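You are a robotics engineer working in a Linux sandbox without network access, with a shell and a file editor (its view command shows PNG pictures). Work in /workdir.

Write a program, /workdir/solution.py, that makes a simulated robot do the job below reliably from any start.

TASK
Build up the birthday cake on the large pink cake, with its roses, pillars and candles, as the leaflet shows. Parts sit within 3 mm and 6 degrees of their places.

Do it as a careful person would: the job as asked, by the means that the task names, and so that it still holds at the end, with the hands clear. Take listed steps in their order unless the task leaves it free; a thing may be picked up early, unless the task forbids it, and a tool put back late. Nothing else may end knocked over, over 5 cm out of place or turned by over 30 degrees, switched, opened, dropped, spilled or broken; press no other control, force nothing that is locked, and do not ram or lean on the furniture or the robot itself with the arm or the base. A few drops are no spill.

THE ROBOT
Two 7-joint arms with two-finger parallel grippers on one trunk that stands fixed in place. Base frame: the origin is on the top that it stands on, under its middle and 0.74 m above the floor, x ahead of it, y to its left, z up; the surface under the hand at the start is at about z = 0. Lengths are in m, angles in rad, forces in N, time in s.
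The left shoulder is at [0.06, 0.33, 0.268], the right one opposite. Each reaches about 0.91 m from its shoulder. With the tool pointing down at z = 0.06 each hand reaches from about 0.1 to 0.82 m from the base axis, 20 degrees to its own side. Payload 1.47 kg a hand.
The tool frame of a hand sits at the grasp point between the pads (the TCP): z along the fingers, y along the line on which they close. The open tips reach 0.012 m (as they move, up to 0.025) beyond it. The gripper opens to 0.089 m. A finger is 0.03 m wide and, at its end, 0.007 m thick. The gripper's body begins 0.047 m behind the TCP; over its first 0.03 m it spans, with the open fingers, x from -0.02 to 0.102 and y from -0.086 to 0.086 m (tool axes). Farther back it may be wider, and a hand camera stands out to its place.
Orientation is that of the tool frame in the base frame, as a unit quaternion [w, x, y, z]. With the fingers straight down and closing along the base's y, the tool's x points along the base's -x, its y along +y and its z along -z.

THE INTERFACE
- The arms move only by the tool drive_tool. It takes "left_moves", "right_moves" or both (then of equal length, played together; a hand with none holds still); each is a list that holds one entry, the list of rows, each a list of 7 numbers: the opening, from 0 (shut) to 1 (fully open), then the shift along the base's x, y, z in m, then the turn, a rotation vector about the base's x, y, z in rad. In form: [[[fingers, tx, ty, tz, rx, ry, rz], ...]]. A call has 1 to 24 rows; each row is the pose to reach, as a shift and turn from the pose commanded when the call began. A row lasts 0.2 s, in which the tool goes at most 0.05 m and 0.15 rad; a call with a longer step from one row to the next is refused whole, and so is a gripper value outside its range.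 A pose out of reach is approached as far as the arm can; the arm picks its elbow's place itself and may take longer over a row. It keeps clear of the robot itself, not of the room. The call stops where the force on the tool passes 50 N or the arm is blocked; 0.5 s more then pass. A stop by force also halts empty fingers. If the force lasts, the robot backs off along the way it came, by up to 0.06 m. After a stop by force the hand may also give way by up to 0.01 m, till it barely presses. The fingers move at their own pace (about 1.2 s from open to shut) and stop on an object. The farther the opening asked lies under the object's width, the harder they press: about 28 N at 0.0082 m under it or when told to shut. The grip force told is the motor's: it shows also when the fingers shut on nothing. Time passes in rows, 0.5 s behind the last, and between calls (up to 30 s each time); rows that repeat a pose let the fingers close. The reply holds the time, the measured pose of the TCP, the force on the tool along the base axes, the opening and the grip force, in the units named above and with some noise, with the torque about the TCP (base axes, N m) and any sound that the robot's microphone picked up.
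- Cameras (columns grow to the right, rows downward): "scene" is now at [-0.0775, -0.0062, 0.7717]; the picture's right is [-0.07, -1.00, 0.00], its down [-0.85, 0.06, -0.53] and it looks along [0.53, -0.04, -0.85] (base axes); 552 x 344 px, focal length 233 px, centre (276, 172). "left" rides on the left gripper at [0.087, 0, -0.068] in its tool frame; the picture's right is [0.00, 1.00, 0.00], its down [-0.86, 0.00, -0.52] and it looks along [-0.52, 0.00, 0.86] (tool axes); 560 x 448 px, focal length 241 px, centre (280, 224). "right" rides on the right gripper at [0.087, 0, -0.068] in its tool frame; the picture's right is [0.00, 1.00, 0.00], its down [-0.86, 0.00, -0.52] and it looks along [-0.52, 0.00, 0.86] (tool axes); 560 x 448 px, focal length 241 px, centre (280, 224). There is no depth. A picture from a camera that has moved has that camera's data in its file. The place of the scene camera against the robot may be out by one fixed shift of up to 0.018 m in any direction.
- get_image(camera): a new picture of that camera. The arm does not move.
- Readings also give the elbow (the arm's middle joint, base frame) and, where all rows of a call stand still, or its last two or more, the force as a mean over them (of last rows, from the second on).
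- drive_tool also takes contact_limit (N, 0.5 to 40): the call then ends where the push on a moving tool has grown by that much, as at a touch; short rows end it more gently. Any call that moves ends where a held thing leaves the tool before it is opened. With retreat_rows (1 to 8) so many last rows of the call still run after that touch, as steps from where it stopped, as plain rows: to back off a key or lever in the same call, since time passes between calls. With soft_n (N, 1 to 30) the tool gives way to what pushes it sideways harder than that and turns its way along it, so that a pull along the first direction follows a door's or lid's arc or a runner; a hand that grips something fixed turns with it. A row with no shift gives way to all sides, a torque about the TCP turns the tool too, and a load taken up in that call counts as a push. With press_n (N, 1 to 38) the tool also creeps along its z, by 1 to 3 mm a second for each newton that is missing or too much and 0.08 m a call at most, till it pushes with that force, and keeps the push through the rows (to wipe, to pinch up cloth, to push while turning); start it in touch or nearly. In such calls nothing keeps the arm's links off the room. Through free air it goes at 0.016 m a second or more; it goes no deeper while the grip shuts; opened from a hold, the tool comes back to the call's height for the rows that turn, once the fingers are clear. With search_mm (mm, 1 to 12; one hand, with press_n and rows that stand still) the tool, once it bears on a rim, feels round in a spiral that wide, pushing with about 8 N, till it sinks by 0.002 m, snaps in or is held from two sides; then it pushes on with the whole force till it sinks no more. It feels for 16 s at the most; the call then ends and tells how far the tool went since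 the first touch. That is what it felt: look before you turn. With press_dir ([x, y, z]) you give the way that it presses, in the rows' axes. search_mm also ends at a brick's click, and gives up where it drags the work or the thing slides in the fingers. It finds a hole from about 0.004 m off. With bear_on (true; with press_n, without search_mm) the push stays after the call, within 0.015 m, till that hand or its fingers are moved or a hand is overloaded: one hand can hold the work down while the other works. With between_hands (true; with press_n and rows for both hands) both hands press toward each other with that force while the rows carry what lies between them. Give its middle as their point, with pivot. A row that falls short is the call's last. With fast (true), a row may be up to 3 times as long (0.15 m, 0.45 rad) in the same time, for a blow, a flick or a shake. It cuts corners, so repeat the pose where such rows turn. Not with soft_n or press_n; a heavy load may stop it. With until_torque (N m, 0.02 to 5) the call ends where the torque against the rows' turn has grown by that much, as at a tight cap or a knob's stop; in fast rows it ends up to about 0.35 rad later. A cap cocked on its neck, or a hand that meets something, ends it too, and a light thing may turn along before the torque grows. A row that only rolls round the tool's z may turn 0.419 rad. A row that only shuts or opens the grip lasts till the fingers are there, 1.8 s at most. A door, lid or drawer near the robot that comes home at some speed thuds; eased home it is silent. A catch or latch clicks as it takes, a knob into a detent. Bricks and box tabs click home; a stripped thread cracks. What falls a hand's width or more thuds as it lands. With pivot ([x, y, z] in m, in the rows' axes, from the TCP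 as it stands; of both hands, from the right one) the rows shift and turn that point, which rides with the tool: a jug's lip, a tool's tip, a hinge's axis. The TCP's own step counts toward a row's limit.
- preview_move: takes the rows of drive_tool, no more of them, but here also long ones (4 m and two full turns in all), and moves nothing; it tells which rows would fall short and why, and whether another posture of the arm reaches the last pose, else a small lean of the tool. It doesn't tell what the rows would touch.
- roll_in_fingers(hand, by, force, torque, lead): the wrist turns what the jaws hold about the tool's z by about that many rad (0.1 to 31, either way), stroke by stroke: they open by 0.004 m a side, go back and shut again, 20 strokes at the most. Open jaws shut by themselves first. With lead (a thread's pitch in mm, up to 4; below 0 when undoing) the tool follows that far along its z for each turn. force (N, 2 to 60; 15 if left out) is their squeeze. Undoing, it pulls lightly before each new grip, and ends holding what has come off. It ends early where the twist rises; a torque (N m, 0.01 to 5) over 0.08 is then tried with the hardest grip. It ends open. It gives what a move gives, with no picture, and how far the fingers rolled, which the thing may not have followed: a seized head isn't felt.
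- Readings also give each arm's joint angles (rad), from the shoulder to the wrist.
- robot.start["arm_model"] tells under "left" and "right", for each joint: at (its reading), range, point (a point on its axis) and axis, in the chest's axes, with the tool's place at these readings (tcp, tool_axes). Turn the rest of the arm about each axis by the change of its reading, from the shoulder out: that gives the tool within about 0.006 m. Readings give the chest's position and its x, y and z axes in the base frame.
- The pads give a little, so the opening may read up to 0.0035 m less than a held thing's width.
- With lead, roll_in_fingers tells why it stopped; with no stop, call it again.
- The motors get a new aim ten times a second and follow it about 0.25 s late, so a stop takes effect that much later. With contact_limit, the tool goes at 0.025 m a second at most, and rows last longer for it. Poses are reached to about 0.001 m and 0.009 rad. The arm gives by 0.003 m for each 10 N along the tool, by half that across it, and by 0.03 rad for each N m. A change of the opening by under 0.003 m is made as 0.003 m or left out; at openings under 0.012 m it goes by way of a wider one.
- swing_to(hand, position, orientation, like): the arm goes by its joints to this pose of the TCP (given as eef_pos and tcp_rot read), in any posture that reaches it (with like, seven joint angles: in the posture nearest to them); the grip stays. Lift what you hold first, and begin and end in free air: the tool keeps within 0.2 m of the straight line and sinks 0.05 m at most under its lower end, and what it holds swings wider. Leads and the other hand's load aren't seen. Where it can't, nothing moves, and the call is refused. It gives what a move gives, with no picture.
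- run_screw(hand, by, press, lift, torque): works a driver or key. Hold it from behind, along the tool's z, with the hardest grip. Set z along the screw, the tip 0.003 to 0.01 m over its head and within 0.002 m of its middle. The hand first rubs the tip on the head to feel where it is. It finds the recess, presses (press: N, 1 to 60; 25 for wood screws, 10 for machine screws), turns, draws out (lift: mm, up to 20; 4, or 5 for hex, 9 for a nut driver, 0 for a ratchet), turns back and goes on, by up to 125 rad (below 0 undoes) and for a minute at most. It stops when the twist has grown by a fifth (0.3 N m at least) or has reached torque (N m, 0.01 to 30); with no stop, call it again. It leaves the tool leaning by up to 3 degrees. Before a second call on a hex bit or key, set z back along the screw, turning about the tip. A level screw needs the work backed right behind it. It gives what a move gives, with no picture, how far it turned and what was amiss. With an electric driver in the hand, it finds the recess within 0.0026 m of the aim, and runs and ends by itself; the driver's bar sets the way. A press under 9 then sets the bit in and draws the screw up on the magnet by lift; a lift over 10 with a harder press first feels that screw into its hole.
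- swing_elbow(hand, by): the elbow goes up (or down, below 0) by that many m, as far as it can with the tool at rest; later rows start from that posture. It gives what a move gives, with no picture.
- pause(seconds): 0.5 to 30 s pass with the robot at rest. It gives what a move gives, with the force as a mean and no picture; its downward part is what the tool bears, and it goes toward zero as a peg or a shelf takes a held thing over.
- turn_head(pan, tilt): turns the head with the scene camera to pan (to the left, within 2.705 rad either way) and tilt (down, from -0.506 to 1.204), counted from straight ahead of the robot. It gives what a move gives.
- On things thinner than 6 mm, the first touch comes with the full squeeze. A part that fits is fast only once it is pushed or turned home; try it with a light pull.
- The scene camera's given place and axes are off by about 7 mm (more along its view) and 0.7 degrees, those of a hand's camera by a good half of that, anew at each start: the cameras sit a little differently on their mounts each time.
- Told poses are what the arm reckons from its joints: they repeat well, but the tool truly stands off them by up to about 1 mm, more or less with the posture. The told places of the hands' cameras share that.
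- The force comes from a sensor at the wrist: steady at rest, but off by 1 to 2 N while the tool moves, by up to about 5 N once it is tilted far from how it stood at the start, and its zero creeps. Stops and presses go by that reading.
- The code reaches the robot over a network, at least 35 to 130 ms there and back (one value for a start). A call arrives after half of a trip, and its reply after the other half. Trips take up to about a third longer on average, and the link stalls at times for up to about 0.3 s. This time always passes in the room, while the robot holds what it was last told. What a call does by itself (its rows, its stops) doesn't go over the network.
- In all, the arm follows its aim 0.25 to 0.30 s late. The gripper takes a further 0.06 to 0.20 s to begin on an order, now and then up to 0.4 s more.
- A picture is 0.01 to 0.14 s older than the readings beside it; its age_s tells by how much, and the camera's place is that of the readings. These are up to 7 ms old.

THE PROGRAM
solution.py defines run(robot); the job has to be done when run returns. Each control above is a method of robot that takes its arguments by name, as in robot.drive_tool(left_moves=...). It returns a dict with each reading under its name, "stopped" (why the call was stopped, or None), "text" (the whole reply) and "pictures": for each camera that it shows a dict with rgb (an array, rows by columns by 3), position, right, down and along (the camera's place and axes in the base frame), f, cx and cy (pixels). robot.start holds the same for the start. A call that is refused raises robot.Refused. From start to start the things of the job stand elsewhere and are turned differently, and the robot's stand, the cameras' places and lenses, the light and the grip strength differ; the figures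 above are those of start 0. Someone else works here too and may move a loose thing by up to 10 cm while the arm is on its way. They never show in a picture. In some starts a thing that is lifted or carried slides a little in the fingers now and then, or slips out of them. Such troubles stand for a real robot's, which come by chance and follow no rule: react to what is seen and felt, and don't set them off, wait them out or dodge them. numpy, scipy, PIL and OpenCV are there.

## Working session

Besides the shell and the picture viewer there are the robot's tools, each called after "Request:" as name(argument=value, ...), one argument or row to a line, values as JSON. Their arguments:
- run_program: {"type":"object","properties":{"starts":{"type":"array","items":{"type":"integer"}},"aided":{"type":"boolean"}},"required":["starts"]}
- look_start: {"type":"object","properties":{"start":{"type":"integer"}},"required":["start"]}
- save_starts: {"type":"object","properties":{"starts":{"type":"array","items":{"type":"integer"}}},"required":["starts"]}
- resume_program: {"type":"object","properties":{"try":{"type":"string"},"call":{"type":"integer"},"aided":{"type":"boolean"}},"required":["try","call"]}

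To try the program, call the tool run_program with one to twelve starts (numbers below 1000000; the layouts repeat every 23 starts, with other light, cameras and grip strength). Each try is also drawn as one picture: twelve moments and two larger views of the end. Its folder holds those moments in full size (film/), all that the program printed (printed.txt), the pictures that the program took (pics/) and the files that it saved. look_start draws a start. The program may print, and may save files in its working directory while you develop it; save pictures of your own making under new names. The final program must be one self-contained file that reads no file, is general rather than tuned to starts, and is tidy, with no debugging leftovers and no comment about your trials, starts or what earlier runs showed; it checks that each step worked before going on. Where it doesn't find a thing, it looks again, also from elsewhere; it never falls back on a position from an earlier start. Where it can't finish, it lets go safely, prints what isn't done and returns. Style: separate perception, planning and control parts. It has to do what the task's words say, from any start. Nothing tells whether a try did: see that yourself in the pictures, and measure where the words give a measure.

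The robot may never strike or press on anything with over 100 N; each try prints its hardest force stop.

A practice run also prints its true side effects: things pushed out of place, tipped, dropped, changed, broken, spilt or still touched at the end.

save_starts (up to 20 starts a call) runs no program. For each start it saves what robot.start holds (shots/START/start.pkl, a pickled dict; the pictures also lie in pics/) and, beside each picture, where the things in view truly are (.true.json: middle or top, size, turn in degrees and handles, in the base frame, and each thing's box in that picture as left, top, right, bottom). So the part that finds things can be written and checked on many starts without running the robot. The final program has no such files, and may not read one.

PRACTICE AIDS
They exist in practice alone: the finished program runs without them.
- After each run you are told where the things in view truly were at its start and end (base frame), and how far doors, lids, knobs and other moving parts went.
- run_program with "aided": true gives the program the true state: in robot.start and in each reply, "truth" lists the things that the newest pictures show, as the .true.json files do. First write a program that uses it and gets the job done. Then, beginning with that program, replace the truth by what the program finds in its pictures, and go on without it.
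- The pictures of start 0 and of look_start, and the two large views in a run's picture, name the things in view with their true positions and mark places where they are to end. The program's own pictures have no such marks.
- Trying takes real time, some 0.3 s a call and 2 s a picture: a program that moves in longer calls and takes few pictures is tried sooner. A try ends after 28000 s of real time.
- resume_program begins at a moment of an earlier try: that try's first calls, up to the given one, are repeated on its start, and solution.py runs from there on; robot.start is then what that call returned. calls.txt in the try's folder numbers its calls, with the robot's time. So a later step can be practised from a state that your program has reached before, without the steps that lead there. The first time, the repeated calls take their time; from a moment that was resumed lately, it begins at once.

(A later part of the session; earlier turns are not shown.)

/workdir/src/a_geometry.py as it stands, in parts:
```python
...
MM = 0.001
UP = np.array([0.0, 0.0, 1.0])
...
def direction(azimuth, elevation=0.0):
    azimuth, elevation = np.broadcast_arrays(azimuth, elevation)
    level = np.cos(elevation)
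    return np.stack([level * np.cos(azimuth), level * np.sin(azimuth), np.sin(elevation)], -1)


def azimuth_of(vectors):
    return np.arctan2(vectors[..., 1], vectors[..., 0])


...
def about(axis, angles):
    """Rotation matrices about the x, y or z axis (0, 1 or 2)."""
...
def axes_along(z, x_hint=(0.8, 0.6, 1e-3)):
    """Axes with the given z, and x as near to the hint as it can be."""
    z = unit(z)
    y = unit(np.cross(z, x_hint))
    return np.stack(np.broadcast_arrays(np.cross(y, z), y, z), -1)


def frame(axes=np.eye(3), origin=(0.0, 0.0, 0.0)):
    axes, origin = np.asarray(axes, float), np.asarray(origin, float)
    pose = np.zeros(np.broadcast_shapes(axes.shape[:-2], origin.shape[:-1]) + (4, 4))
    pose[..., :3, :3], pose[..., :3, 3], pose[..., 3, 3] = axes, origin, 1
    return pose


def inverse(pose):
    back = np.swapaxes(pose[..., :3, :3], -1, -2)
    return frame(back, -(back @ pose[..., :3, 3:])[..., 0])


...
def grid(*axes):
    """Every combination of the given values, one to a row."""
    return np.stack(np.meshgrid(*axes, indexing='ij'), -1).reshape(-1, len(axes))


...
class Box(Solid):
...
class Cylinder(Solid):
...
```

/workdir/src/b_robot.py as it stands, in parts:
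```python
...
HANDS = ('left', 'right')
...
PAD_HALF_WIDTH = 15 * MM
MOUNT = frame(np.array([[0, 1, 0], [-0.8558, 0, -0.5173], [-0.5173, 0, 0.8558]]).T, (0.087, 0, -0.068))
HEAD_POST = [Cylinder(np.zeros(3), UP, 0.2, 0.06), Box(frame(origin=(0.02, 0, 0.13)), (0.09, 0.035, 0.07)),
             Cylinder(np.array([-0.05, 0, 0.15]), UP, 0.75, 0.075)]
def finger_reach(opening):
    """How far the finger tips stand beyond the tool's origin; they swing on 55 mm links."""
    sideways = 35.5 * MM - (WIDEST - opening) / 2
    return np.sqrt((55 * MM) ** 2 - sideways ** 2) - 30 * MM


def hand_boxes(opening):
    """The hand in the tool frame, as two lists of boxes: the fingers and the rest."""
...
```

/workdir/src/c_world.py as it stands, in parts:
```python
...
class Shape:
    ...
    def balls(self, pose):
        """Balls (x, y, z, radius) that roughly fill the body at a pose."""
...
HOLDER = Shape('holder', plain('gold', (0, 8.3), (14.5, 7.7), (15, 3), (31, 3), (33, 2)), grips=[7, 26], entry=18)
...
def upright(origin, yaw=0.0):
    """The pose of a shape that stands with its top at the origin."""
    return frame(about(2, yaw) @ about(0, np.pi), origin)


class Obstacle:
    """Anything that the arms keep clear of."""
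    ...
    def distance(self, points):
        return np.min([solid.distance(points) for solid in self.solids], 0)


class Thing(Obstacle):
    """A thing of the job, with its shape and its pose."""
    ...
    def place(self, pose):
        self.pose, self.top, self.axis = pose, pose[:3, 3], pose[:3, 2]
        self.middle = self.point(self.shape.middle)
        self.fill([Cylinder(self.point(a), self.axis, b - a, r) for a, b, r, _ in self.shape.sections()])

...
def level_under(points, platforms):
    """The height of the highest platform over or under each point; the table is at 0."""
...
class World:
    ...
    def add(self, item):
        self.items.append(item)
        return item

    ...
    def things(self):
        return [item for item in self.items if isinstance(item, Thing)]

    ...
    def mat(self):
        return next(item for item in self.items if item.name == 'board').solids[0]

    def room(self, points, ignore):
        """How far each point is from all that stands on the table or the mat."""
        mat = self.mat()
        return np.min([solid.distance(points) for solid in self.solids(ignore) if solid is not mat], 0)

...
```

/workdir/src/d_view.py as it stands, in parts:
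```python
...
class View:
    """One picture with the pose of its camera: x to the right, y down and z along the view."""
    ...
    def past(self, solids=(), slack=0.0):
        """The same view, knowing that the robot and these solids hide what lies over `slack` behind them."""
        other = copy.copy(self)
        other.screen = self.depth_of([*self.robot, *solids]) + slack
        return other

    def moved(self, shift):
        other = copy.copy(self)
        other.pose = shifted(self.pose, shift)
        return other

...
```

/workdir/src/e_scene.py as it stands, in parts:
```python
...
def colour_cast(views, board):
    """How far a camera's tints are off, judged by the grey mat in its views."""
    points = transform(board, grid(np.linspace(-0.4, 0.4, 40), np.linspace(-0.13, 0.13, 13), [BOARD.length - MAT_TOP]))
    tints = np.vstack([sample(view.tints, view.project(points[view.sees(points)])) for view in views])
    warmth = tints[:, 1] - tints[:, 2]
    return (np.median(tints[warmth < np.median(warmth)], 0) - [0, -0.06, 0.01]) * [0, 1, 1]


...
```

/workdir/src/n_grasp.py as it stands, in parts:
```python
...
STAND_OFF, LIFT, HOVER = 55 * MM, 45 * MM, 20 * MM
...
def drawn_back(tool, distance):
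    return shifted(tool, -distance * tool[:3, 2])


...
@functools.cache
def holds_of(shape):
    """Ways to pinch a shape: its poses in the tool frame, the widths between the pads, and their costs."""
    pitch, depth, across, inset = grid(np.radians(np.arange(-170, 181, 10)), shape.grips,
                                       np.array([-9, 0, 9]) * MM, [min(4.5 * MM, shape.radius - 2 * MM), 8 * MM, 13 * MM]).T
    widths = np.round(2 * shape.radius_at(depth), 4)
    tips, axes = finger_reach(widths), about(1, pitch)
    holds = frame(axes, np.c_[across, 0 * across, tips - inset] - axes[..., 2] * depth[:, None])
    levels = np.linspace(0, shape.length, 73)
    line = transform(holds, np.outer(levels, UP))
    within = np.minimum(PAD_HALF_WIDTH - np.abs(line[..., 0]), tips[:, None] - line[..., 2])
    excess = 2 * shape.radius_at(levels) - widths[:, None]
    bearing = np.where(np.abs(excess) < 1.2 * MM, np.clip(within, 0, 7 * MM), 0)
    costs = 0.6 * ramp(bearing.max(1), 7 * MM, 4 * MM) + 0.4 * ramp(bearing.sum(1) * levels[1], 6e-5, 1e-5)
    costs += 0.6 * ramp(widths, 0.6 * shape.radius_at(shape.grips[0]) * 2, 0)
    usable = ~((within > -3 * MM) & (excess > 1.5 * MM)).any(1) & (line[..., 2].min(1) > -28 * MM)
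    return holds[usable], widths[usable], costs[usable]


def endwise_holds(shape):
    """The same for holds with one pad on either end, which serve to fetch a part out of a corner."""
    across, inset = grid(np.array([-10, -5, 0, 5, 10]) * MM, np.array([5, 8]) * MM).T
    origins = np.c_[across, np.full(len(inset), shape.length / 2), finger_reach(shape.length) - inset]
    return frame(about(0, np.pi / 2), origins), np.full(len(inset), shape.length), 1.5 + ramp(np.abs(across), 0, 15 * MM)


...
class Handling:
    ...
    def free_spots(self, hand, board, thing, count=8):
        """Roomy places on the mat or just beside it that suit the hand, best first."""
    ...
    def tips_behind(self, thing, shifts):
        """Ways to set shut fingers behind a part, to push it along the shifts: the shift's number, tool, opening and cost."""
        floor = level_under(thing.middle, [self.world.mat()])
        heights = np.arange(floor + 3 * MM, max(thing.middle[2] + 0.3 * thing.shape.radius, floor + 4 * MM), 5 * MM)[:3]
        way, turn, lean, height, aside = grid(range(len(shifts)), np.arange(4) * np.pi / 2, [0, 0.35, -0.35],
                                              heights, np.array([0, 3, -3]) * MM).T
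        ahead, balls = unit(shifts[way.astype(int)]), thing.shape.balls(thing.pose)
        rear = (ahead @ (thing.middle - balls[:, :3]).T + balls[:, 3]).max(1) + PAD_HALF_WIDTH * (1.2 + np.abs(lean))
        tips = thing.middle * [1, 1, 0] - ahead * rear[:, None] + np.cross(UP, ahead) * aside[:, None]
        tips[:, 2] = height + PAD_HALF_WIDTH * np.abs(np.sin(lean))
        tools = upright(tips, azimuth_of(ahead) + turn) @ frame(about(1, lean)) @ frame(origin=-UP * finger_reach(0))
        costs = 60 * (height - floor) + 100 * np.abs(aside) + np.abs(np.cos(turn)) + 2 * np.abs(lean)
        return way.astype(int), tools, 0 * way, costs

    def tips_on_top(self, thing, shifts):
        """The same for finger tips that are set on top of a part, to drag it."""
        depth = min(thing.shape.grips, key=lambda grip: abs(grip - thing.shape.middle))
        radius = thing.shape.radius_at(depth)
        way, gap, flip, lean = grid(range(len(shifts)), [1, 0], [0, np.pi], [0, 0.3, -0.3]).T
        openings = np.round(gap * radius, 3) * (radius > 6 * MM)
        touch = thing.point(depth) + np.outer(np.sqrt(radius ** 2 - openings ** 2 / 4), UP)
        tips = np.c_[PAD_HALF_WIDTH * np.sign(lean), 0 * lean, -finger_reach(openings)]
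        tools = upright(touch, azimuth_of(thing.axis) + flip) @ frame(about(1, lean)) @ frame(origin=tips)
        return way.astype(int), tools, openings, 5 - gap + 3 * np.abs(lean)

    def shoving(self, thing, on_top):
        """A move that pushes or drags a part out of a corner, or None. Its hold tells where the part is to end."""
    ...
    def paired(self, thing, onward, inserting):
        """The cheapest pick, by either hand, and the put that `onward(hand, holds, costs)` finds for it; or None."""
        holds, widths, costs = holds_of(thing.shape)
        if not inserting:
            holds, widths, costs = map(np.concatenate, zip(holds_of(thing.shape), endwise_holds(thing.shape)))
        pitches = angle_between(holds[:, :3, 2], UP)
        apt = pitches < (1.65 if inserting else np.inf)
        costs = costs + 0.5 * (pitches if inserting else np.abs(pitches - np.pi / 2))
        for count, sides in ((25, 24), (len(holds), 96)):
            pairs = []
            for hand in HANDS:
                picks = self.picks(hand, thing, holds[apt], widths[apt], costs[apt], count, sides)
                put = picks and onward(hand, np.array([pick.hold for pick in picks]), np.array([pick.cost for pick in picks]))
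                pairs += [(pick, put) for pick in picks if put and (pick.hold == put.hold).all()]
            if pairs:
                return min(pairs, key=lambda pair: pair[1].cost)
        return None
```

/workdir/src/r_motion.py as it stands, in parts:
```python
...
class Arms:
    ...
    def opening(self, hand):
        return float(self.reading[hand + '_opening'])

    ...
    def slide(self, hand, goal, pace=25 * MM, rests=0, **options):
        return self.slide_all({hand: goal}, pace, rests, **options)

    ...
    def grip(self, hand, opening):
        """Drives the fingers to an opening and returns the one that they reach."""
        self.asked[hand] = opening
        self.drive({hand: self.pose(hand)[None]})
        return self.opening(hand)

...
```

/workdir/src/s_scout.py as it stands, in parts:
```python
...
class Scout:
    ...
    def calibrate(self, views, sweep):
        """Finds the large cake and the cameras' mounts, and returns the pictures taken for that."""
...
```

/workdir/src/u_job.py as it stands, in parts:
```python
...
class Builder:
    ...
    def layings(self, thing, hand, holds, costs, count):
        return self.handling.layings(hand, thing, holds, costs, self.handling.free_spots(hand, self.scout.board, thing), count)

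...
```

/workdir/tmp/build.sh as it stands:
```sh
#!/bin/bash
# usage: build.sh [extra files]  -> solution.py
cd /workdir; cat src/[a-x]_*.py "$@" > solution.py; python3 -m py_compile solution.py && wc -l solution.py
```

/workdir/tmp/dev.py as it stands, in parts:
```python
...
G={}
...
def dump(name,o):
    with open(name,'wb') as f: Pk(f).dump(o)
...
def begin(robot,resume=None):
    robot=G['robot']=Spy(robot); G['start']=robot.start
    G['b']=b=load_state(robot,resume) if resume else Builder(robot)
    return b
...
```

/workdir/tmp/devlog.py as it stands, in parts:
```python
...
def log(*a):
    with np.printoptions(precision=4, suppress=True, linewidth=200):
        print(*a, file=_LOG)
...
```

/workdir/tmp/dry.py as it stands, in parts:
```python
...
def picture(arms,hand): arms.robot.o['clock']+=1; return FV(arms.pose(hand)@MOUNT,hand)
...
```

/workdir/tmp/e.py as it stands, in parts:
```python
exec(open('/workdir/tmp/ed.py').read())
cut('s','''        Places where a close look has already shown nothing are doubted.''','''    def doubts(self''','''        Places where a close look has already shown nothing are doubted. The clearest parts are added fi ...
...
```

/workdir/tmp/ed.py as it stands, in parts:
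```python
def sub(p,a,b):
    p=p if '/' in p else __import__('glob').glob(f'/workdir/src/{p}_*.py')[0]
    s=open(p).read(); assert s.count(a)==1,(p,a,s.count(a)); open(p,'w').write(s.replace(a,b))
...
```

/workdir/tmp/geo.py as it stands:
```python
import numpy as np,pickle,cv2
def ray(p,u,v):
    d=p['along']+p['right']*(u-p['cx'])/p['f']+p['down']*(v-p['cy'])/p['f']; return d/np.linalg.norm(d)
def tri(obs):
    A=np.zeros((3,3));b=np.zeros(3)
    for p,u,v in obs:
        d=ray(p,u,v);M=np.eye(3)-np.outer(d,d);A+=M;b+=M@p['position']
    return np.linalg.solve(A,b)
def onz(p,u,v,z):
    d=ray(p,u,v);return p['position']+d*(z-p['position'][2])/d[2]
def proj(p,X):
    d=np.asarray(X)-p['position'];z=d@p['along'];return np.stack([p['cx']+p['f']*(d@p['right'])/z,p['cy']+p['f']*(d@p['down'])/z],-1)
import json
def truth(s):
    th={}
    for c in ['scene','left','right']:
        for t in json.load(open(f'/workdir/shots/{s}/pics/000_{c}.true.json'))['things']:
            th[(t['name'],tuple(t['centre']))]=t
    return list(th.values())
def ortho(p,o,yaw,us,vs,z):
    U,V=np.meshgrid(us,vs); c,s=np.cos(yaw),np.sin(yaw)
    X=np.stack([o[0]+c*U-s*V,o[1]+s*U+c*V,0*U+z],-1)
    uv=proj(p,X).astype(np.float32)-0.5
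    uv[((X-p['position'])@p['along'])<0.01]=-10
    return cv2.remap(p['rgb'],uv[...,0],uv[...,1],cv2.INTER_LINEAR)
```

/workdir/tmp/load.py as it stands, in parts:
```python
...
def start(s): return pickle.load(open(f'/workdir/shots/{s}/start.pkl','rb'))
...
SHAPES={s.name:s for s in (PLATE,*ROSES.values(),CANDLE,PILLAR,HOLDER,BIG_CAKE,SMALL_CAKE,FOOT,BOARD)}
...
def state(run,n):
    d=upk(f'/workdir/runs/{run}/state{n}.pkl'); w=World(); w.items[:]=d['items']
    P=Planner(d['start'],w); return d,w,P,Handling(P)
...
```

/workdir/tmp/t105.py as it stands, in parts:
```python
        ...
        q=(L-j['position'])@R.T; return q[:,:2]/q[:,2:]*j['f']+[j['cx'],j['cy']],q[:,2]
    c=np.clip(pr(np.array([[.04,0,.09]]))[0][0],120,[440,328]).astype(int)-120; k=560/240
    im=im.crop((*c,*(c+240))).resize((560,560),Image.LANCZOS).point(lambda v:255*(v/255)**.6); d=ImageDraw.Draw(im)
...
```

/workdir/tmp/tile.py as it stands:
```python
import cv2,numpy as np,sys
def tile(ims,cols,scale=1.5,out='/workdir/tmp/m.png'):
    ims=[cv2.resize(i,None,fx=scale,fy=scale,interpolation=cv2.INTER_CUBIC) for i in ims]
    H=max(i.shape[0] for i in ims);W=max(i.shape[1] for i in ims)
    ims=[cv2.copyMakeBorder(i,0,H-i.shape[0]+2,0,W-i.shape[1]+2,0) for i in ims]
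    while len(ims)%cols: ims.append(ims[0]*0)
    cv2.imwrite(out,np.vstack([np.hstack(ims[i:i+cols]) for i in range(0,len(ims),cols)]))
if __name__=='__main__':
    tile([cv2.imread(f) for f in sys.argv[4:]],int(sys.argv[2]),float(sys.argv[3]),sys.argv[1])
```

View /workdir/tmp/m.png

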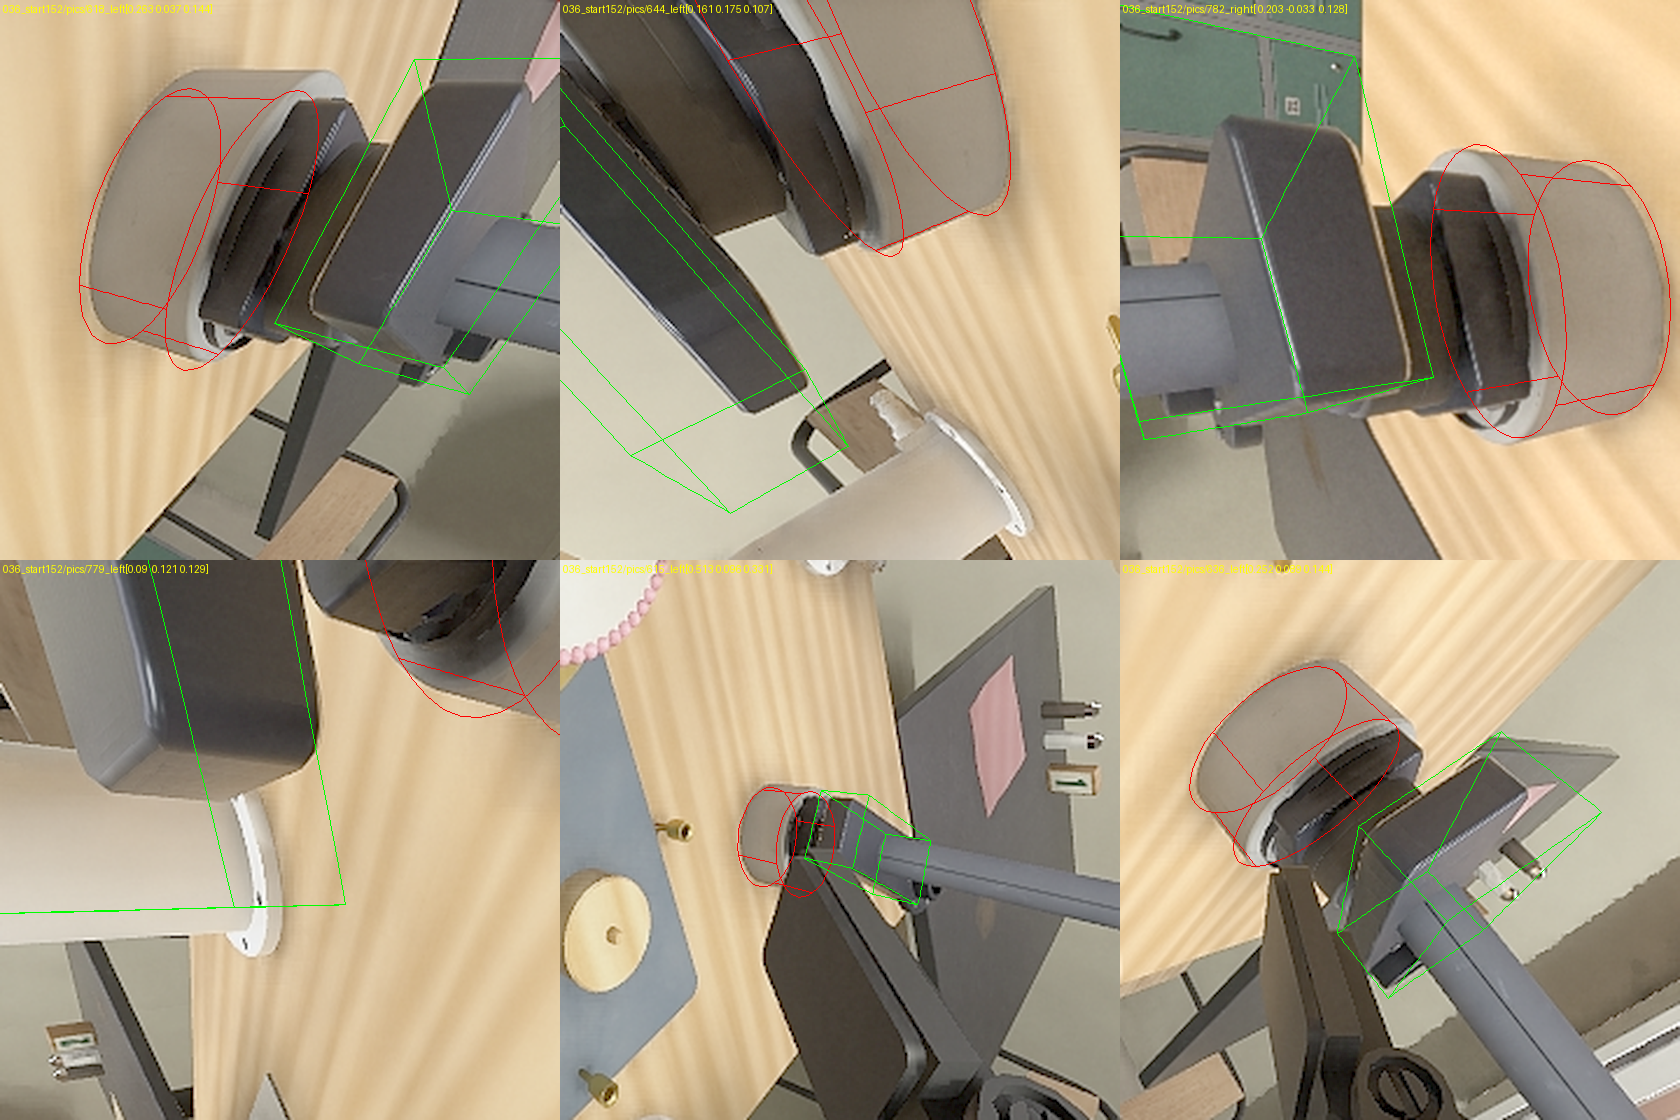

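```bash
cd /workdir; python3 - <<'E'
import pickle
for s in range(20):
    d=pickle.load(open(f'shots/{s}/start.pkl','rb')); print(s,[(k,v) for k,v in d.items() if 'head' in k],d['pictures']['scene']['position'])
E
nproc; cat src/o_cradle.py | head -100
```

```text
0 [('head pan, tilt', [-0.075, 1.012])] [-0.0775 -0.0062  0.7717]
1 [('head pan, tilt', [0.052, 1.018])] [-0.0777  0.0044  0.7714]
2 [('head pan, tilt', [0.264, 0.932])] [-0.0738  0.0233  0.7786]
3 [('head pan, tilt', [-0.017, 1.031])] [-0.0789 -0.0014  0.7702]
4 [('head pan, tilt', [0.133, 0.953])] [-0.0732  0.0116  0.7768]
5 [('head pan, tilt', [-0.035, 1.005])] [-0.0767 -0.003   0.7724]
6 [('head pan, tilt', [0.202, 0.951])] [-0.074   0.0176  0.777 ]
7 [('head pan, tilt', [-0.03, 1.016])] [-0.0776 -0.0024  0.7714]
8 [('head pan, tilt', [0.031, 1.009])] [-0.077   0.0026  0.772 ]
9 [('head pan, tilt', [0.038, 1.016])] [-0.0777  0.0031  0.7713]
10 [('head pan, tilt', [0.005, 0.995])] [-7.590e-02  4.000e-04  7.731e-01]
11 [('head pan, tilt', [0.119, 0.949])] [-0.0727  0.0105  0.7771]
12 [('head pan, tilt', [-0.208, 1.019])] [-0.0796 -0.0169  0.7712]
13 [('head pan, tilt', [-0.023, 1.049])] [-0.0804 -0.0018  0.7688]
14 [('head pan, tilt', [-0.098, 1.004])] [-0.0769 -0.0082  0.7725]
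15 [('head pan, tilt', [0.068, 1.026])] [-0.0786  0.0055  0.7707]
16 [('head pan, tilt', [0.066, 1.012])] [-0.0774  0.0054  0.7717]
17 [('head pan, tilt', [0.072, 1.028])] [-0.0789  0.0057  0.7704]
18 [('head pan, tilt', [-0.04, 1.009])] [-0.0771 -0.0033  0.772 ]
19 [('head pan, tilt', [0.112, 0.969])] [-0.0741  0.0096  0.7755]
2
# ======================================================================================
# Planning: carrying the small cake
# ======================================================================================

SQUEEZE, RIM_SLACK, UNDER_RIM = 7 * MM, 3 * MM, 25.5 * MM
SIDES = 72
Cradle = collections.namedtuple('Cradle', 'cost way moves')
Cradle.__doc__ = """The poses through which the small cake is carried, and each hand's move for that."""


def cradle_holds():
    """Ways to touch the cake's board with two open fingers that slant under its rim: holds, openings and costs."""
    lean, opening, flip = grid(np.radians([24, 30, 36, 42]), np.array([55, 72, 86]) * MM, [0, np.pi]).T
    axes = about(1, np.pi + lean)
    beyond = (UNDER_RIM - 2 * PAD_HALF_WIDTH * np.sin(lean)) / np.cos(lean)
    rim = np.c_[np.sqrt(SMALL_CAKE.radius ** 2 - opening ** 2 / 4), 0 * lean, 0 * lean - SMALL_CAKE.length]
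    origins = rim - axes[..., 0] * PAD_HALF_WIDTH - axes[..., 2] * (finger_reach(opening) - beyond)[:, None]
    tools = frame(axes @ about(2, flip), origins)
    return inverse(tools) @ upright((0, 0, 0)), opening, 40 * (lean - np.radians(30)) ** 2 + 0.3 * (opening < 0.07)


def widest_gap(openings, askew):
    """The widest angle between the four fingers round the rim, with the hands that far from being opposite."""
    return np.pi + abs(askew) - np.arcsin(np.array(openings) / 2 / SMALL_CAKE.radius).sum()


def outward(tools, cakes, distance):
    """The tool poses, moved level and away from the cake's axis."""
    return shifted(tools, unit((tools - cakes)[..., :3, 3] * [1, 1, 0]) * distance)


def righted(cake, tools):
    """The pose of a leaning cake that is set level about its base, and tool poses that do this and keep their slant."""
    turn, base = np.cross(cake[:3, 2], -UP), (cake @ BASE)[:3, 3]
    motion = frame(rotation(turn), base) @ frame(origin=-base)
    rolls = {hand: rotation(turn - tool[:3, 1] * (turn @ tool[:3, 1])) for hand, tool in tools.items()}
    level = upright(base + UP * SMALL_CAKE.length, azimuth_of(cake[:3, 0]))
    return level, {hand: frame(rolls[hand] @ tool[:3, :3], (motion @ tool)[:3, 3]) for hand, tool in tools.items()}


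def way_between(start, goal):
    """The small cake's poses from its stand, up, across and down onto the spike."""
    height = goal[2, 3] + SMALL_CAKE.entry + UNDER_RIM + 12 * MM
    shares = np.r_[np.zeros(4), np.linspace(0, 1, 7), 1]
    origins = start[:3, 3] + np.outer(shares, (goal - start)[:3, 3])
    origins[:-1, 2] = np.r_[np.linspace(start[2, 3], height, 5), np.full(6, height)]
    turn = wrap(azimuth_of(goal[:3, 0]) - azimuth_of(start[:3, 0]))
    return upright(origins, azimuth_of(start[:3, 0]) + shares * turn)


def bearers(handling, hand, small, way, sides, ignore):
    """For each side of the cake (a turn about its axis), the moves in which the hand can bear it along the way."""
    holds, openings, costs = cradle_holds()
    number, side = grid(range(len(holds)), range(len(sides))).T
    holds = holds[number] @ sides[side]
    tools = way @ inverse(holds)[:, None]
    clear = [outward(tools[:, end], way[end], RIM_SLACK) for end in (0, -1)]
    paths = np.concatenate([backed(clear[0], [STAND_OFF, 0]), tools[:, 1:], backed(clear[1], [0, STAND_OFF])], 1)
    reached = np.unique(handling.planner.tracks(hand, paths)[0])
    moves = collections.defaultdict(list)
    for i, joints, extra in zip(*handling.rate(hand, paths[reached], openings[number[reached]], ignore)):
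        i = reached[i]
        room = handling.planner.clearance(hand, joints, hand_balls(WIDEST)[-1:], None, ignore).min()
        if room > 0:
            cost = costs[number[i]] + extra + 2 * ramp(room, 20 * MM, 0) + handling.planner.random.normal(0, handling.whim)
            moves[side[i]].append(Move(cost, hand, holds[i], openings[number[i]], paths[i, 0], joints))
    return moves


def plan_cradle(handling, small, seat, ignore=()):
    """The cheapest way for both hands to carry the small cake to its seat, with its holes over the pillars; or None."""
    planner, plans = handling.planner, []
    for goal in seat.pose @ spins(4):
        way = way_between(small.pose, goal)
        turn = abs(wrap(azimuth_of(goal[:3, 0]) - azimuth_of(small.pose[:3, 0])))
        if turn < 1.7:
            left, right = (bearers(handling, hand, small, way, spins(SIDES), [small, *ignore]) for hand in HANDS)
            for (side, lefts), (facing, rights) in itertools.product(left.items(), right.items()):
                askew = wrap(2 * np.pi * (side - facing) / SIDES + np.pi)
                for a, b in itertools.product(lefts, rights) if abs(askew) < 0.9 else ():
                    gap = widest_gap([a.opening, b.opening], askew)
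                    if gap < np.radians(156):
                        cost = a.cost + b.cost + 0.5 * turn + 4 * ramp(gap, np.radians(115), np.radians(156)) ** 2
                        plans.append(Cradle(cost + askew ** 2, way, (a, b)))
    for plan in sorted(plans, key=lambda plan: plan.cost)[:400]:
        balls = [[planner.occupied(move.hand, joints, hand_balls(move.opening)) for joints in move.joints[1::3]]
                 for move in plan.moves]
        if all(planner.apart(a[None, :, :3], a[:, 3], b) > ROUTE_GAP for a, b in zip(*balls)):
            return plan
    return None
```

```bash
cd /workdir; cat > tmp/t106.py <<'E'
import numpy as np,json,glob
# pictures that show the pole from the side
out=[]
for p in glob.glob('runs/036_start1[345]*/pics/*.json'):
    j=json.load(open(p))
    if 'scene' in p: continue
    R=np.array([j['right'],j['down'],j['along']]); q=(np.array([[.05,0,.13],[0,0,.35]])-j['position'])@R.T; uv=q[:,:2]/q[:,2:]*j['f']+[j['cx'],j['cy']]
    if (q[:,2]>0.05).all() and (uv>20).all() and (uv[:,0]<540).all() and (uv[:,1]<330).all(): out.append((abs(j['position'][1])/np.hypot(*j['position'][:2]),p,j['position']))
out.sort(reverse=True)
for o in out[:12]: print(o)
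E
python3 tmp/t106.py
```

```text
(np.float64(0.6195771749116535), 'runs/036_start142/pics/078_left.json', [0.3413, 0.2694, 0.391])
(np.float64(0.5426963395509067), 'runs/036_start149/pics/069_left.json', [0.3829, 0.2474, 0.3951])
(np.float64(0.4754638533181406), 'runs/036_start144/pics/069_left.json', [0.4152, 0.2244, 0.3942])
(np.float64(0.46434517406922826), 'runs/036_start140/pics/568_left.json', [0.5186, 0.2719, 0.1598])
(np.float64(0.464211202739592), 'runs/036_start140/pics/558_left.json', [0.5186, 0.2718, 0.1598])
(np.float64(0.39173925223131295), 'runs/036_start142/pics/776_left.json', [0.5402, 0.23, 0.3057])
(np.float64(0.39119187835332303), 'runs/036_start144/pics/527_left.json', [0.5705, 0.2425, 0.1849])
(np.float64(0.3910552355811986), 'runs/036_start144/pics/536_left.json', [0.5705, 0.2424, 0.185])
(np.float64(0.3789568171138271), 'runs/036_start140/pics/502_left.json', [0.5116, 0.2095, 0.1777])
(np.float64(0.3789568171138271), 'runs/036_start140/pics/493_left.json', [0.5116, 0.2095, 0.1777])
(np.float64(0.37717361486450734), 'runs/036_start144/pics/733_left.json', [0.6205, 0.2527, 0.2941])
(np.float64(0.37717361486450734), 'runs/036_start144/pics/723_left.json', [0.6205, 0.2527, 0.294])
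```

```bash
cd /workdir; sed -i 's/np.array(\[\[.04,0,.09\]\])/np.array([[.04,0,.16]])/' tmp/t105.py; python3 tmp/t105.py "[Cylinder(np.zeros(3), UP, 0.09, 0.055), Box(frame(origin=(0.02, 0, 0.115)), (0.068, 0.03, 0.03)),Cylinder(np.array([0.04,0,0.13]), np.array([-0.28,0,1]), 0.7, 0.03)]" 036_start142/pics/078_left 036_start149/pics/069_left 036_start140/pics/568_left 036_start144/pics/527_left 615_left 636_left
```

```text
(no output)
```

View /workdir/tmp/m.png

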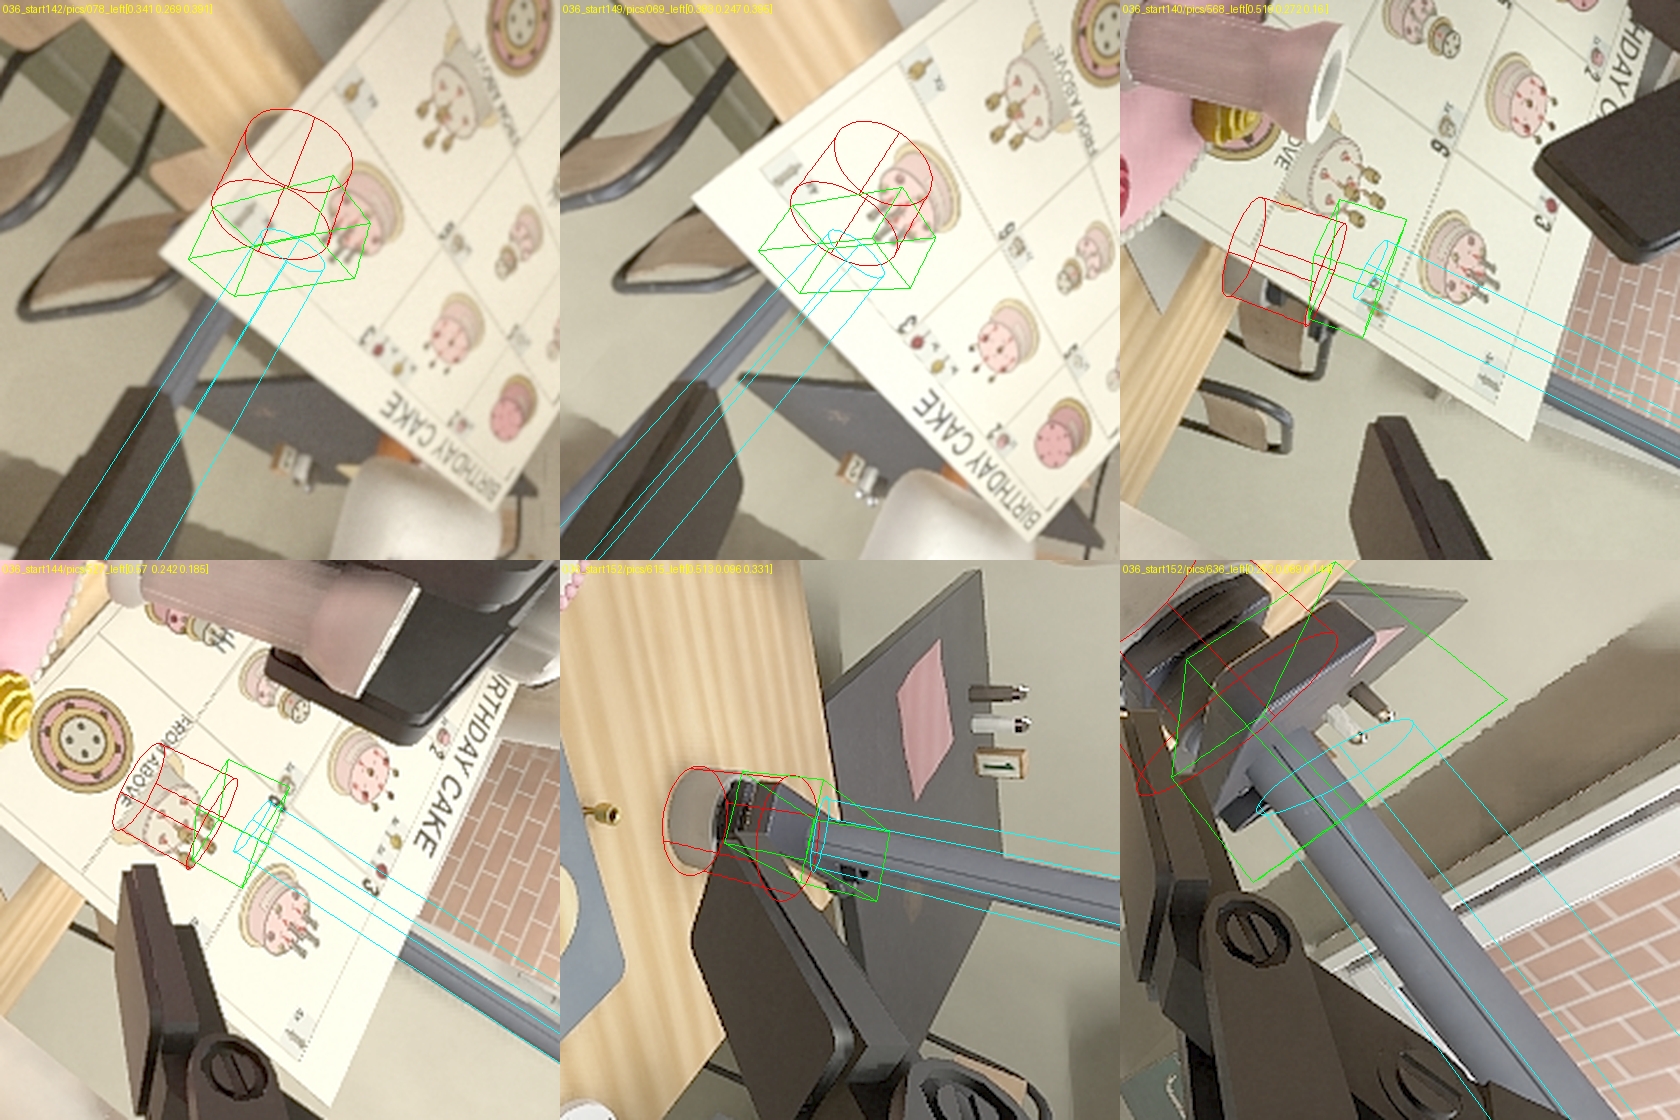

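```bash
cd /workdir; cat > tmp/t107.py <<'E'
exec(open('/workdir/tmp/load.py').read())
d,w,P,H=state(sys.argv[1],int(sys.argv[2])); shape=SHAPES[sys.argv[3]]
w.items[0]=Obstacle('head post',HEAD_POST)
sc=d['scout']; placed=[s.part for st in sc['seats'] for s in st if s.part]
for x in [x for x in w.things() if x.shape is HOLDER and x not in placed]: w.items.remove(x)
t=w.add(Thing(shape,frame()))
SL={'holder':(-.2,.0078),'red rose':(-.33,.0095),'pillar':(0,.0113),'candle':(0,.0045)}[shape.name]
def lying(c,yaw):
    ax=direction(yaw,SL[0]); p=np.array([*c,0]); p[2]=level_under(p,[w.mat()])+SL[1]; return frame(axes_along(ax,UP),p-ax*shape.middle)
def laying(hand,holds,costs):
    return next(iter(H.layings(hand,t,holds,costs,H.free_spots(hand,sc['board'],t),1)),None)
xs=eval(sys.argv[4]); ys=eval(sys.argv[5]); n=int(sys.argv[6])
for x in xs:
    row=''
    for y in ys:
        for yaw in (np.arange(n)+.33)*2*np.pi/n:
            t.place(lying((x,y),yaw)); b=shape.balls(t.pose)
            if w.room(b[:,:3],[t]).min()<shape.radius*.6 or w.mat().distance(b[:,:3]).min()<0.001: row+='-'; continue
            r=H.paired(t,laying,False)
            row+= str(min(int(r[0].cost),9)) if r else 'p' if H.shoving(t,False) else 'd' if H.shoving(t,True) else 'X'
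        row+=' '
    print(f'{x:.3f}',row,flush=True)
E
time python3 tmp/t107.py 019_start14 656 holder "[.14,.115,.09,.07]" "[-.06,-.02,.02,.06]" 4
```

```text
Traceback (most recent call last):
  File "/workdir/tmp/t107.py", line 17, in <module>
    t.place(lying((x,y),yaw)); b=shape.balls(t.pose)
            ~~~~~^^^^^^^^^^^
  File "/workdir/tmp/t107.py", line 9, in lying
    ax=direction(yaw,SL[0]); p=np.array([*c,0]); p[2]=level_under(p,[w.mat()])+SL[1]; return frame(axes_along(ax,UP),p-ax*shape.middle)
                                                                     ~~~~~^^
  File "<string>", line 581, in mat
StopIteration

real	0m0.507s
user	0m0.630s
sys	0m0.063s
```

```bash
cd /workdir; sed -i "s/^w.items\[0\]=.*/w.items[:]=[Obstacle('head post',HEAD_POST) if x.name=='head post' else x for x in w.items]/" tmp/t107.py; time python3 tmp/t107.py 019_start14 656 holder "[.14,.115,.09,.07]" "[-.06,-.02,.02,.06]" 4
```

```text
0.140 3434 p344 pp3p -XXX 
0.115 p4p4 XXXX XXXX pppp 
0.090 pppp XXXX XXXX pppp 
0.070 XpXp X--X -X-X XpXp 
real	5m17.272s
user	6m0.749s
sys	0m6.052s
```

```bash
cd /workdir; cat tmp/ed.py; python3 - <<'E'
exec(open('/workdir/tmp/ed.py').read())
sub('b',"[Cylinder(np.zeros(3), UP, 0.2, 0.06), Box(frame(origin=(0.02, 0, 0.13)), (0.09, 0.035, 0.07)),","[Cylinder(np.zeros(3), UP, 0.2, 0.055), Box(frame(origin=(0.02, 0, 0.11)), (0.068, 0.03, 0.025)),")
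sub('n','''def holds_of(shape):
    """Ways to pinch a shape: its poses in the tool frame, the widths between the pads, and their costs."""
    pitch, depth, across, inset = grid(np.radians(np.arange(-170, 181, 10)), shape.grips,
                                       np.array([-9, 0, 9]) * MM, [min(4.5 * MM, shape.radius - 2 * MM), 8 * MM, 13 * MM]).T
''','''def holds_of(shape, offsets=(-9, 0, 9)):
    """Ways to pinch a shape: its poses in the tool frame, the widths between the pads, and their costs.

    The offsets tell how many millimetres from the pads' middle line the shape may lie.
    """
    pitch, depth, across, inset = grid(np.radians(np.arange(-170, 181, 10)), shape.grips,
                                       np.array(offsets) * MM, [min(4.5 * MM, shape.radius - 2 * MM), 8 * MM, 13 * MM]).T
''')
sub('n','''def endwise_holds(shape):
    """The same for holds with one pad on either end, which serve to fetch a part out of a corner."""
''','''def corner_holds(shape):
    """The same for holds near a corner of the pads, which let the hand slant low and reach under things."""
    holds, widths, costs = holds_of(shape, (-12, 12))
    slanting = np.abs(np.abs(holds[:, 2, 2]) - 0.65) < 0.25
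    return holds[slanting], widths[slanting], costs[slanting] + 1.5


def endwise_holds(shape):
    """The same for holds with one pad on either end, which serve to fetch a part out of a corner."""
''')
sub('n',"zip(holds_of(thing.shape), endwise_holds(thing.shape)))","zip(*(kind(thing.shape) for kind in (holds_of, corner_holds, endwise_holds))))")
sub('n','''np.arange(4) * np.pi / 2, [0, 0.35, -0.35],
''','''np.arange(4) * np.pi / 2, [0, 0.35, -0.35, 0.8, -0.8],
''')
sub('n','''        tips[:, 2] = height + PAD_HALF_WIDTH * np.abs(np.sin(lean))
        tools = upright(tips, azimuth_of(ahead) + turn) @ frame(about(1, lean)) @ frame(origin=-UP * finger_reach(0))
''','''        corner = np.c_[PAD_HALF_WIDTH * np.round(lean), 0 * lean, 0 * lean - finger_reach(0)]
        tips[:, 2] = height + (PAD_HALF_WIDTH - np.abs(corner[:, 0])) * np.abs(np.sin(lean))
        tools = upright(tips, azimuth_of(ahead) + turn) @ frame(about(1, lean)) @ frame(origin=corner)
''')
sub('n',"[0, np.pi], [0, 0.3, -0.3]).T","[0, np.pi], [0, 0.3, -0.3, 0.75, -0.75]).T")
E
export OMP_NUM_THREADS=1 OPENBLAS_NUM_THREADS=1; (time python3 tmp/t107.py 019_start14 656 holder "[.14,.115]" "[-.06,-.02,.02,.06]" 4) > tmp/o1.txt 2>&1 & (time python3 tmp/t107.py 019_start14 656 holder "[.09,.07]" "[-.06,-.02,.02,.06]" 4) > tmp/o2.txt 2>&1; wait; cat tmp/o1.txt tmp/o2.txt
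```

```text
def sub(p,a,b):
    p=p if '/' in p else __import__('glob').glob(f'/workdir/src/{p}_*.py')[0]
    s=open(p).read(); assert s.count(a)==1,(p,a,s.count(a)); open(p,'w').write(s.replace(a,b))
def cut(p,a,b,new):
    p=p if '/' in p else __import__('glob').glob(f'/workdir/src/{p}_*.py')[0]
    s=open(p).read(); assert s.count(a)==1,(p,a,s.count(a)); i=s.index(a); j=s.index(b,i+1) if b else len(s); open(p,'w').write(s[:i]+new+s[j:])
0.140 2213 2323 3433 -p6p 
0.115 3434 4433 4445 3p37 

real	0m57.221s
user	0m55.865s
sys	0m0.807s
0.090 p4p4 pppp 6p5p 3p3p 
0.070 p4p4 X--X XX-X 4p4p 

real	2m52.896s
user	2m49.166s
sys	0m2.898s
```

```bash
cd /workdir; python3 - <<'E'
exec(open('/workdir/tmp/ed.py').read())
sub('n',"PAD_HALF_WIDTH * np.round(lean), 0 * lean","PAD_HALF_WIDTH * np.sign(lean) * (np.abs(lean) > 0.5), 0 * lean")
E
sed -n 1,75p src/d_view.py; cat tmp/r2.py; ls runs/036_start152/pics | grep png | sort -n | head -24 | tr '\n' ' '
```

```text
# ======================================================================================
# Perception: pictures
# ======================================================================================

def ramp(values, start, end):
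    """0 at `start`, 1 at `end`, and linear between them."""
    return np.clip((values - start) / (end - start), 0, 1)


def sample(image, pixels, outside=0.0):
    """The image, read between its pixels at the given (column, row) places."""
    flat = np.asarray(pixels, np.float32).reshape(-1, 2)
    count, width = len(flat), 1024
    flat = np.pad(flat, ((0, -count % width), (0, 0))).reshape(-1, width, 2)
    values = cv2.remap(image, flat, None, cv2.INTER_LINEAR, borderValue=(outside,) * 4)
    return values.reshape((-1,) + image.shape[2:])[:count].reshape(pixels.shape[:-1] + image.shape[2:])


def tints_of(rgb):
    """An image of log brightness, and of red and blue against green as log ratios."""
    logs = np.log(cv2.GaussianBlur(rgb.astype(np.float32), (0, 0), 0.6) + 4)
    return np.dstack([logs[..., 1], logs[..., 0] - logs[..., 1], logs[..., 2] - logs[..., 1]])


class View:
    """One picture with the pose of its camera: x to the right, y down and z along the view."""

    def __init__(self, picture, hand=None):
        self.hand, self.rgb, self.robot = hand, np.asarray(picture['rgb']), []
        self.tints, self.focal = tints_of(self.rgb), float(picture['f'])
        self.middle = np.array([picture['cx'], picture['cy']]) - 0.5
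        self.size = np.array(self.rgb.shape[1::-1])
        axes = np.array([picture[key] for key in ('right', 'down', 'along')], float).T
        self.pose = frame(rotation(rotation_vector(axes)), picture['position'])

    @property
    def eye(self):
        return self.pose[:3, 3]

    def project(self, points):
        """Pixels (column, row) of points; those behind the camera fall far outside."""
        local = (points - self.eye) @ self.pose[:3, :3]
        ahead = local[..., 2:]
        return np.where(ahead > 0.01, self.middle + self.focal * local[..., :2] / np.maximum(ahead, 0.01), -1e4)

    def rays(self, pixels):
        flat = (pixels - self.middle) / self.focal
        return unit(np.concatenate([flat, np.ones_like(flat[..., :1])], -1) @ self.pose[:3, :3].T)

    def shows(self, pixels, margin=0):
        return ((pixels >= margin) & (pixels <= self.size - 1 - margin)).all(-1)

    def depth_of(self, solids):
        """How far each pixel sees before it meets one of the solids, erring on the near side."""
        columns, rows = (np.arange(0.5, size, 2) for size in self.size)
        rays = self.rays(np.stack(np.meshgrid(columns, rows), -1))
        depth = np.full(rays.shape[:2], 9.0, np.float32)
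        for solid in solids:
            local = (solid.centre - self.eye) @ self.pose[:3, :3]
            if local[2] + solid.reach < 0.02:
                continue
            ahead = np.maximum(local[2] + np.array([-1, 1]) * solid.reach, 0.01)[:, None, None]
            corners = self.middle + self.focal * (local[:2] + np.array([[-1], [1]]) * solid.reach) / ahead
            low, high = (np.clip(end / 2, 0, 1e4).astype(int) for end in (corners.min((0, 1)), corners.max((0, 1)) + 3))
            window = np.s_[low[1]:high[1], low[0]:high[0]]
            depth[window] = np.minimum(depth[window], solid.hit(self.eye, rays[window]))
        return cv2.resize(cv2.erode(depth, np.ones((3, 3))), tuple(self.size), interpolation=cv2.INTER_NEAREST)

    def past(self, solids=(), slack=0.0):
        """The same view, knowing that the robot and these solids hide what lies over `slack` behind them."""
        other = copy.copy(self)
        other.screen = self.depth_of([*self.robot, *solids]) + slack
        return other

    def moved(self, shift):
def run(robot):
    b=begin(robot,RESUME); A=b.arms; seen=[]
    def diff(d): A.slide_all({'left':shifted(A.pose('left'),UP*d*MM/2),'right':shifted(A.pose('right'),-UP*d*MM/2)},2*MM,2)
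    def second(B):
        seen.append(1)
        if len(seen)==1: log('* INDUCE'); diff(-18)
        if len(seen)==2: log('* INDUCE'); diff(18)
    hook(Bearer,'keep_level',before=second)
    try: b.complete(b.scout.seats[3])
    except Exception: log(traceback.format_exc()); print(traceback.format_exc()[-300:])
    b.finish(); print(b.undone())
000_left.png 000_right.png 000_scene.png 004_right.png 007_left.png 011_right.png 015_left.png 018_right.png 023_right.png 027_right.png 030_left.png 035_right.png 040_left.png 045_left.png 049_left.png 053_left.png 058_right.png 061_right.png 065_right.png 070_right.png 074_right.png 078_right.png 081_right.png 086_right.png 
```

```bash
cd /workdir; cat > tmp/t108.py <<'E'
exec(open('/workdir/tmp/load.py').read())
from PIL import Image
V=[]
for p in sorted(glob.glob('runs/036_start152/pics/0[0-6]*.json'))[3:]+['runs/036_start152/pics/070_right.json']:
    j=json.load(open(p)); j['rgb']=np.array(Image.open(p[:-4]+'png').convert('RGB')); h=p.split('_')[-1][:-5]; v=View(j,h)
    v.tool=v.pose@inverse(MOUNT); v.robot=[b.moved(v.tool) for b in sum(hand_boxes(.0888),[])]; V.append(v)
d,w,P,H=state('019_start14',551); sc=d['scout']
pose,m,ok=calibrate([v.past() for v in V],sc['cake'].top); print(pose,sc['cake'].pose,ok,m,d['arms']['mounts'])
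for v in V: v.pose=v.tool@m[v.hand]
casts={h:colour_cast([v.past(sc['cake'].solids) for v in V if v.hand==h],sc['board']).astype(np.float32) for h in HANDS}; print(casts)
pickle.dump((m,casts),open('tmp/m152.pkl','wb'))
E
python3 tmp/t108.py
cat > tmp/r4.py <<'E'
def run(robot):
    b=begin(robot,'/workdir/runs/019_start14/state551.pkl'); A=b.arms; robot=G['robot']; robot.n=576
    A.reading=robot.start; A.mounts,A.casts=pickle.load(open('/workdir/tmp/m152.pkl','rb'))
    b.world.items[:]=[Obstacle('head post',HEAD_POST) if x.name=='head post' else x for x in b.world.items]
    A.asked={h:A.opening(h) for h in HANDS}
    def show(tag):
        A.picture('left'); log('* TRUTH',tag,A.pose('left')[:3,3],A.pose('left')[:3,2],[(t['centre'],t['tilt']) for t in robot.truth if 'holder' in t['name']])
    tool=drawn_back(A.pose('left'),-STAND_OFF)
    show('standoff')
    A.slide('left',drawn_back(tool,22*MM),rests=1); show('22')
    A.slide('left',tool,4*MM,2,contact_limit=4); show('0')
    A.grip('left',0.0); show('shut')
    A.grip('left',0.031); A.slide('left',drawn_back(tool,STAND_OFF)); show('back')
E
bash tmp/build.sh tmp/devlog.py tmp/dev.py tmp/r4.py
```

```text
[[-0.6509 -0.7592  0.      0.4562]
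 [-0.7592  0.6509 -0.     -0.0014]
 [ 0.     -0.     -1.      0.0865]
 [ 0.      0.      0.      1.    ]] [[ 0.6502  0.7598  0.      0.4557]
 [ 0.7598 -0.6502 -0.     -0.001 ]
 [-0.      0.     -1.      0.087 ]
 [ 0.      0.      0.      1.    ]] 1.0 {'left': array([[-0.0027, -0.8539, -0.5204,  0.0838],
       [ 1.    , -0.0054,  0.0037, -0.0027],
       [-0.006 , -0.5204,  0.8539, -0.0633],
       [ 0.    ,  0.    ,  0.    ,  1.    ]]), 'right': array([[ 0.002 , -0.8529, -0.522 ,  0.0889],
       [ 1.    ,  0.0003,  0.0033,  0.0011],
       [-0.0026, -0.522 ,  0.8529, -0.0674],
       [ 0.    ,  0.    ,  0.    ,  1.    ]])} {'left': array([[ 0.0039, -0.8557, -0.5175,  0.087 ],
       [ 1.    ,  0.005 , -0.0008,  0.0002],
       [ 0.0032, -0.5175,  0.8557, -0.0683],
       [ 0.    ,  0.    ,  0.    ,  1.    ]]), 'right': array([[ 0.0024, -0.8521, -0.5234,  0.0834],
       [ 1.    ,  0.0007,  0.0034, -0.0019],
       [-0.0026, -0.5235,  0.852 , -0.0719],
       [ 0.    ,  0.    ,  0.    ,  1.    ]])}
3036 solution.pyTraceback (most recent call last):
  File "/workdir/tmp/t108.py", line 10, in <module>
    casts={h:colour_cast([v.past(sc['cake'].solids) for v in V if v.hand==h],sc['board']).astype(np.float32) for h in HANDS}; print(casts)
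             ~~~~~~~~~~~^^^^^^^^^^^^^^^^^^^^^^^^^^^^^^^^^^^^^^^^^^^^^^^^^^^^^^^^^^^^^^^^^
  File "<string>", line 776, in colour_cast
  File "<string>", line 617, in sample
cv2.error: OpenCV(4.12.0) /io/opencv/modules/imgproc/src/imgwarp.cpp:1703: error: (-215:Assertion failed) !_map1.empty() in function 'remap'
```

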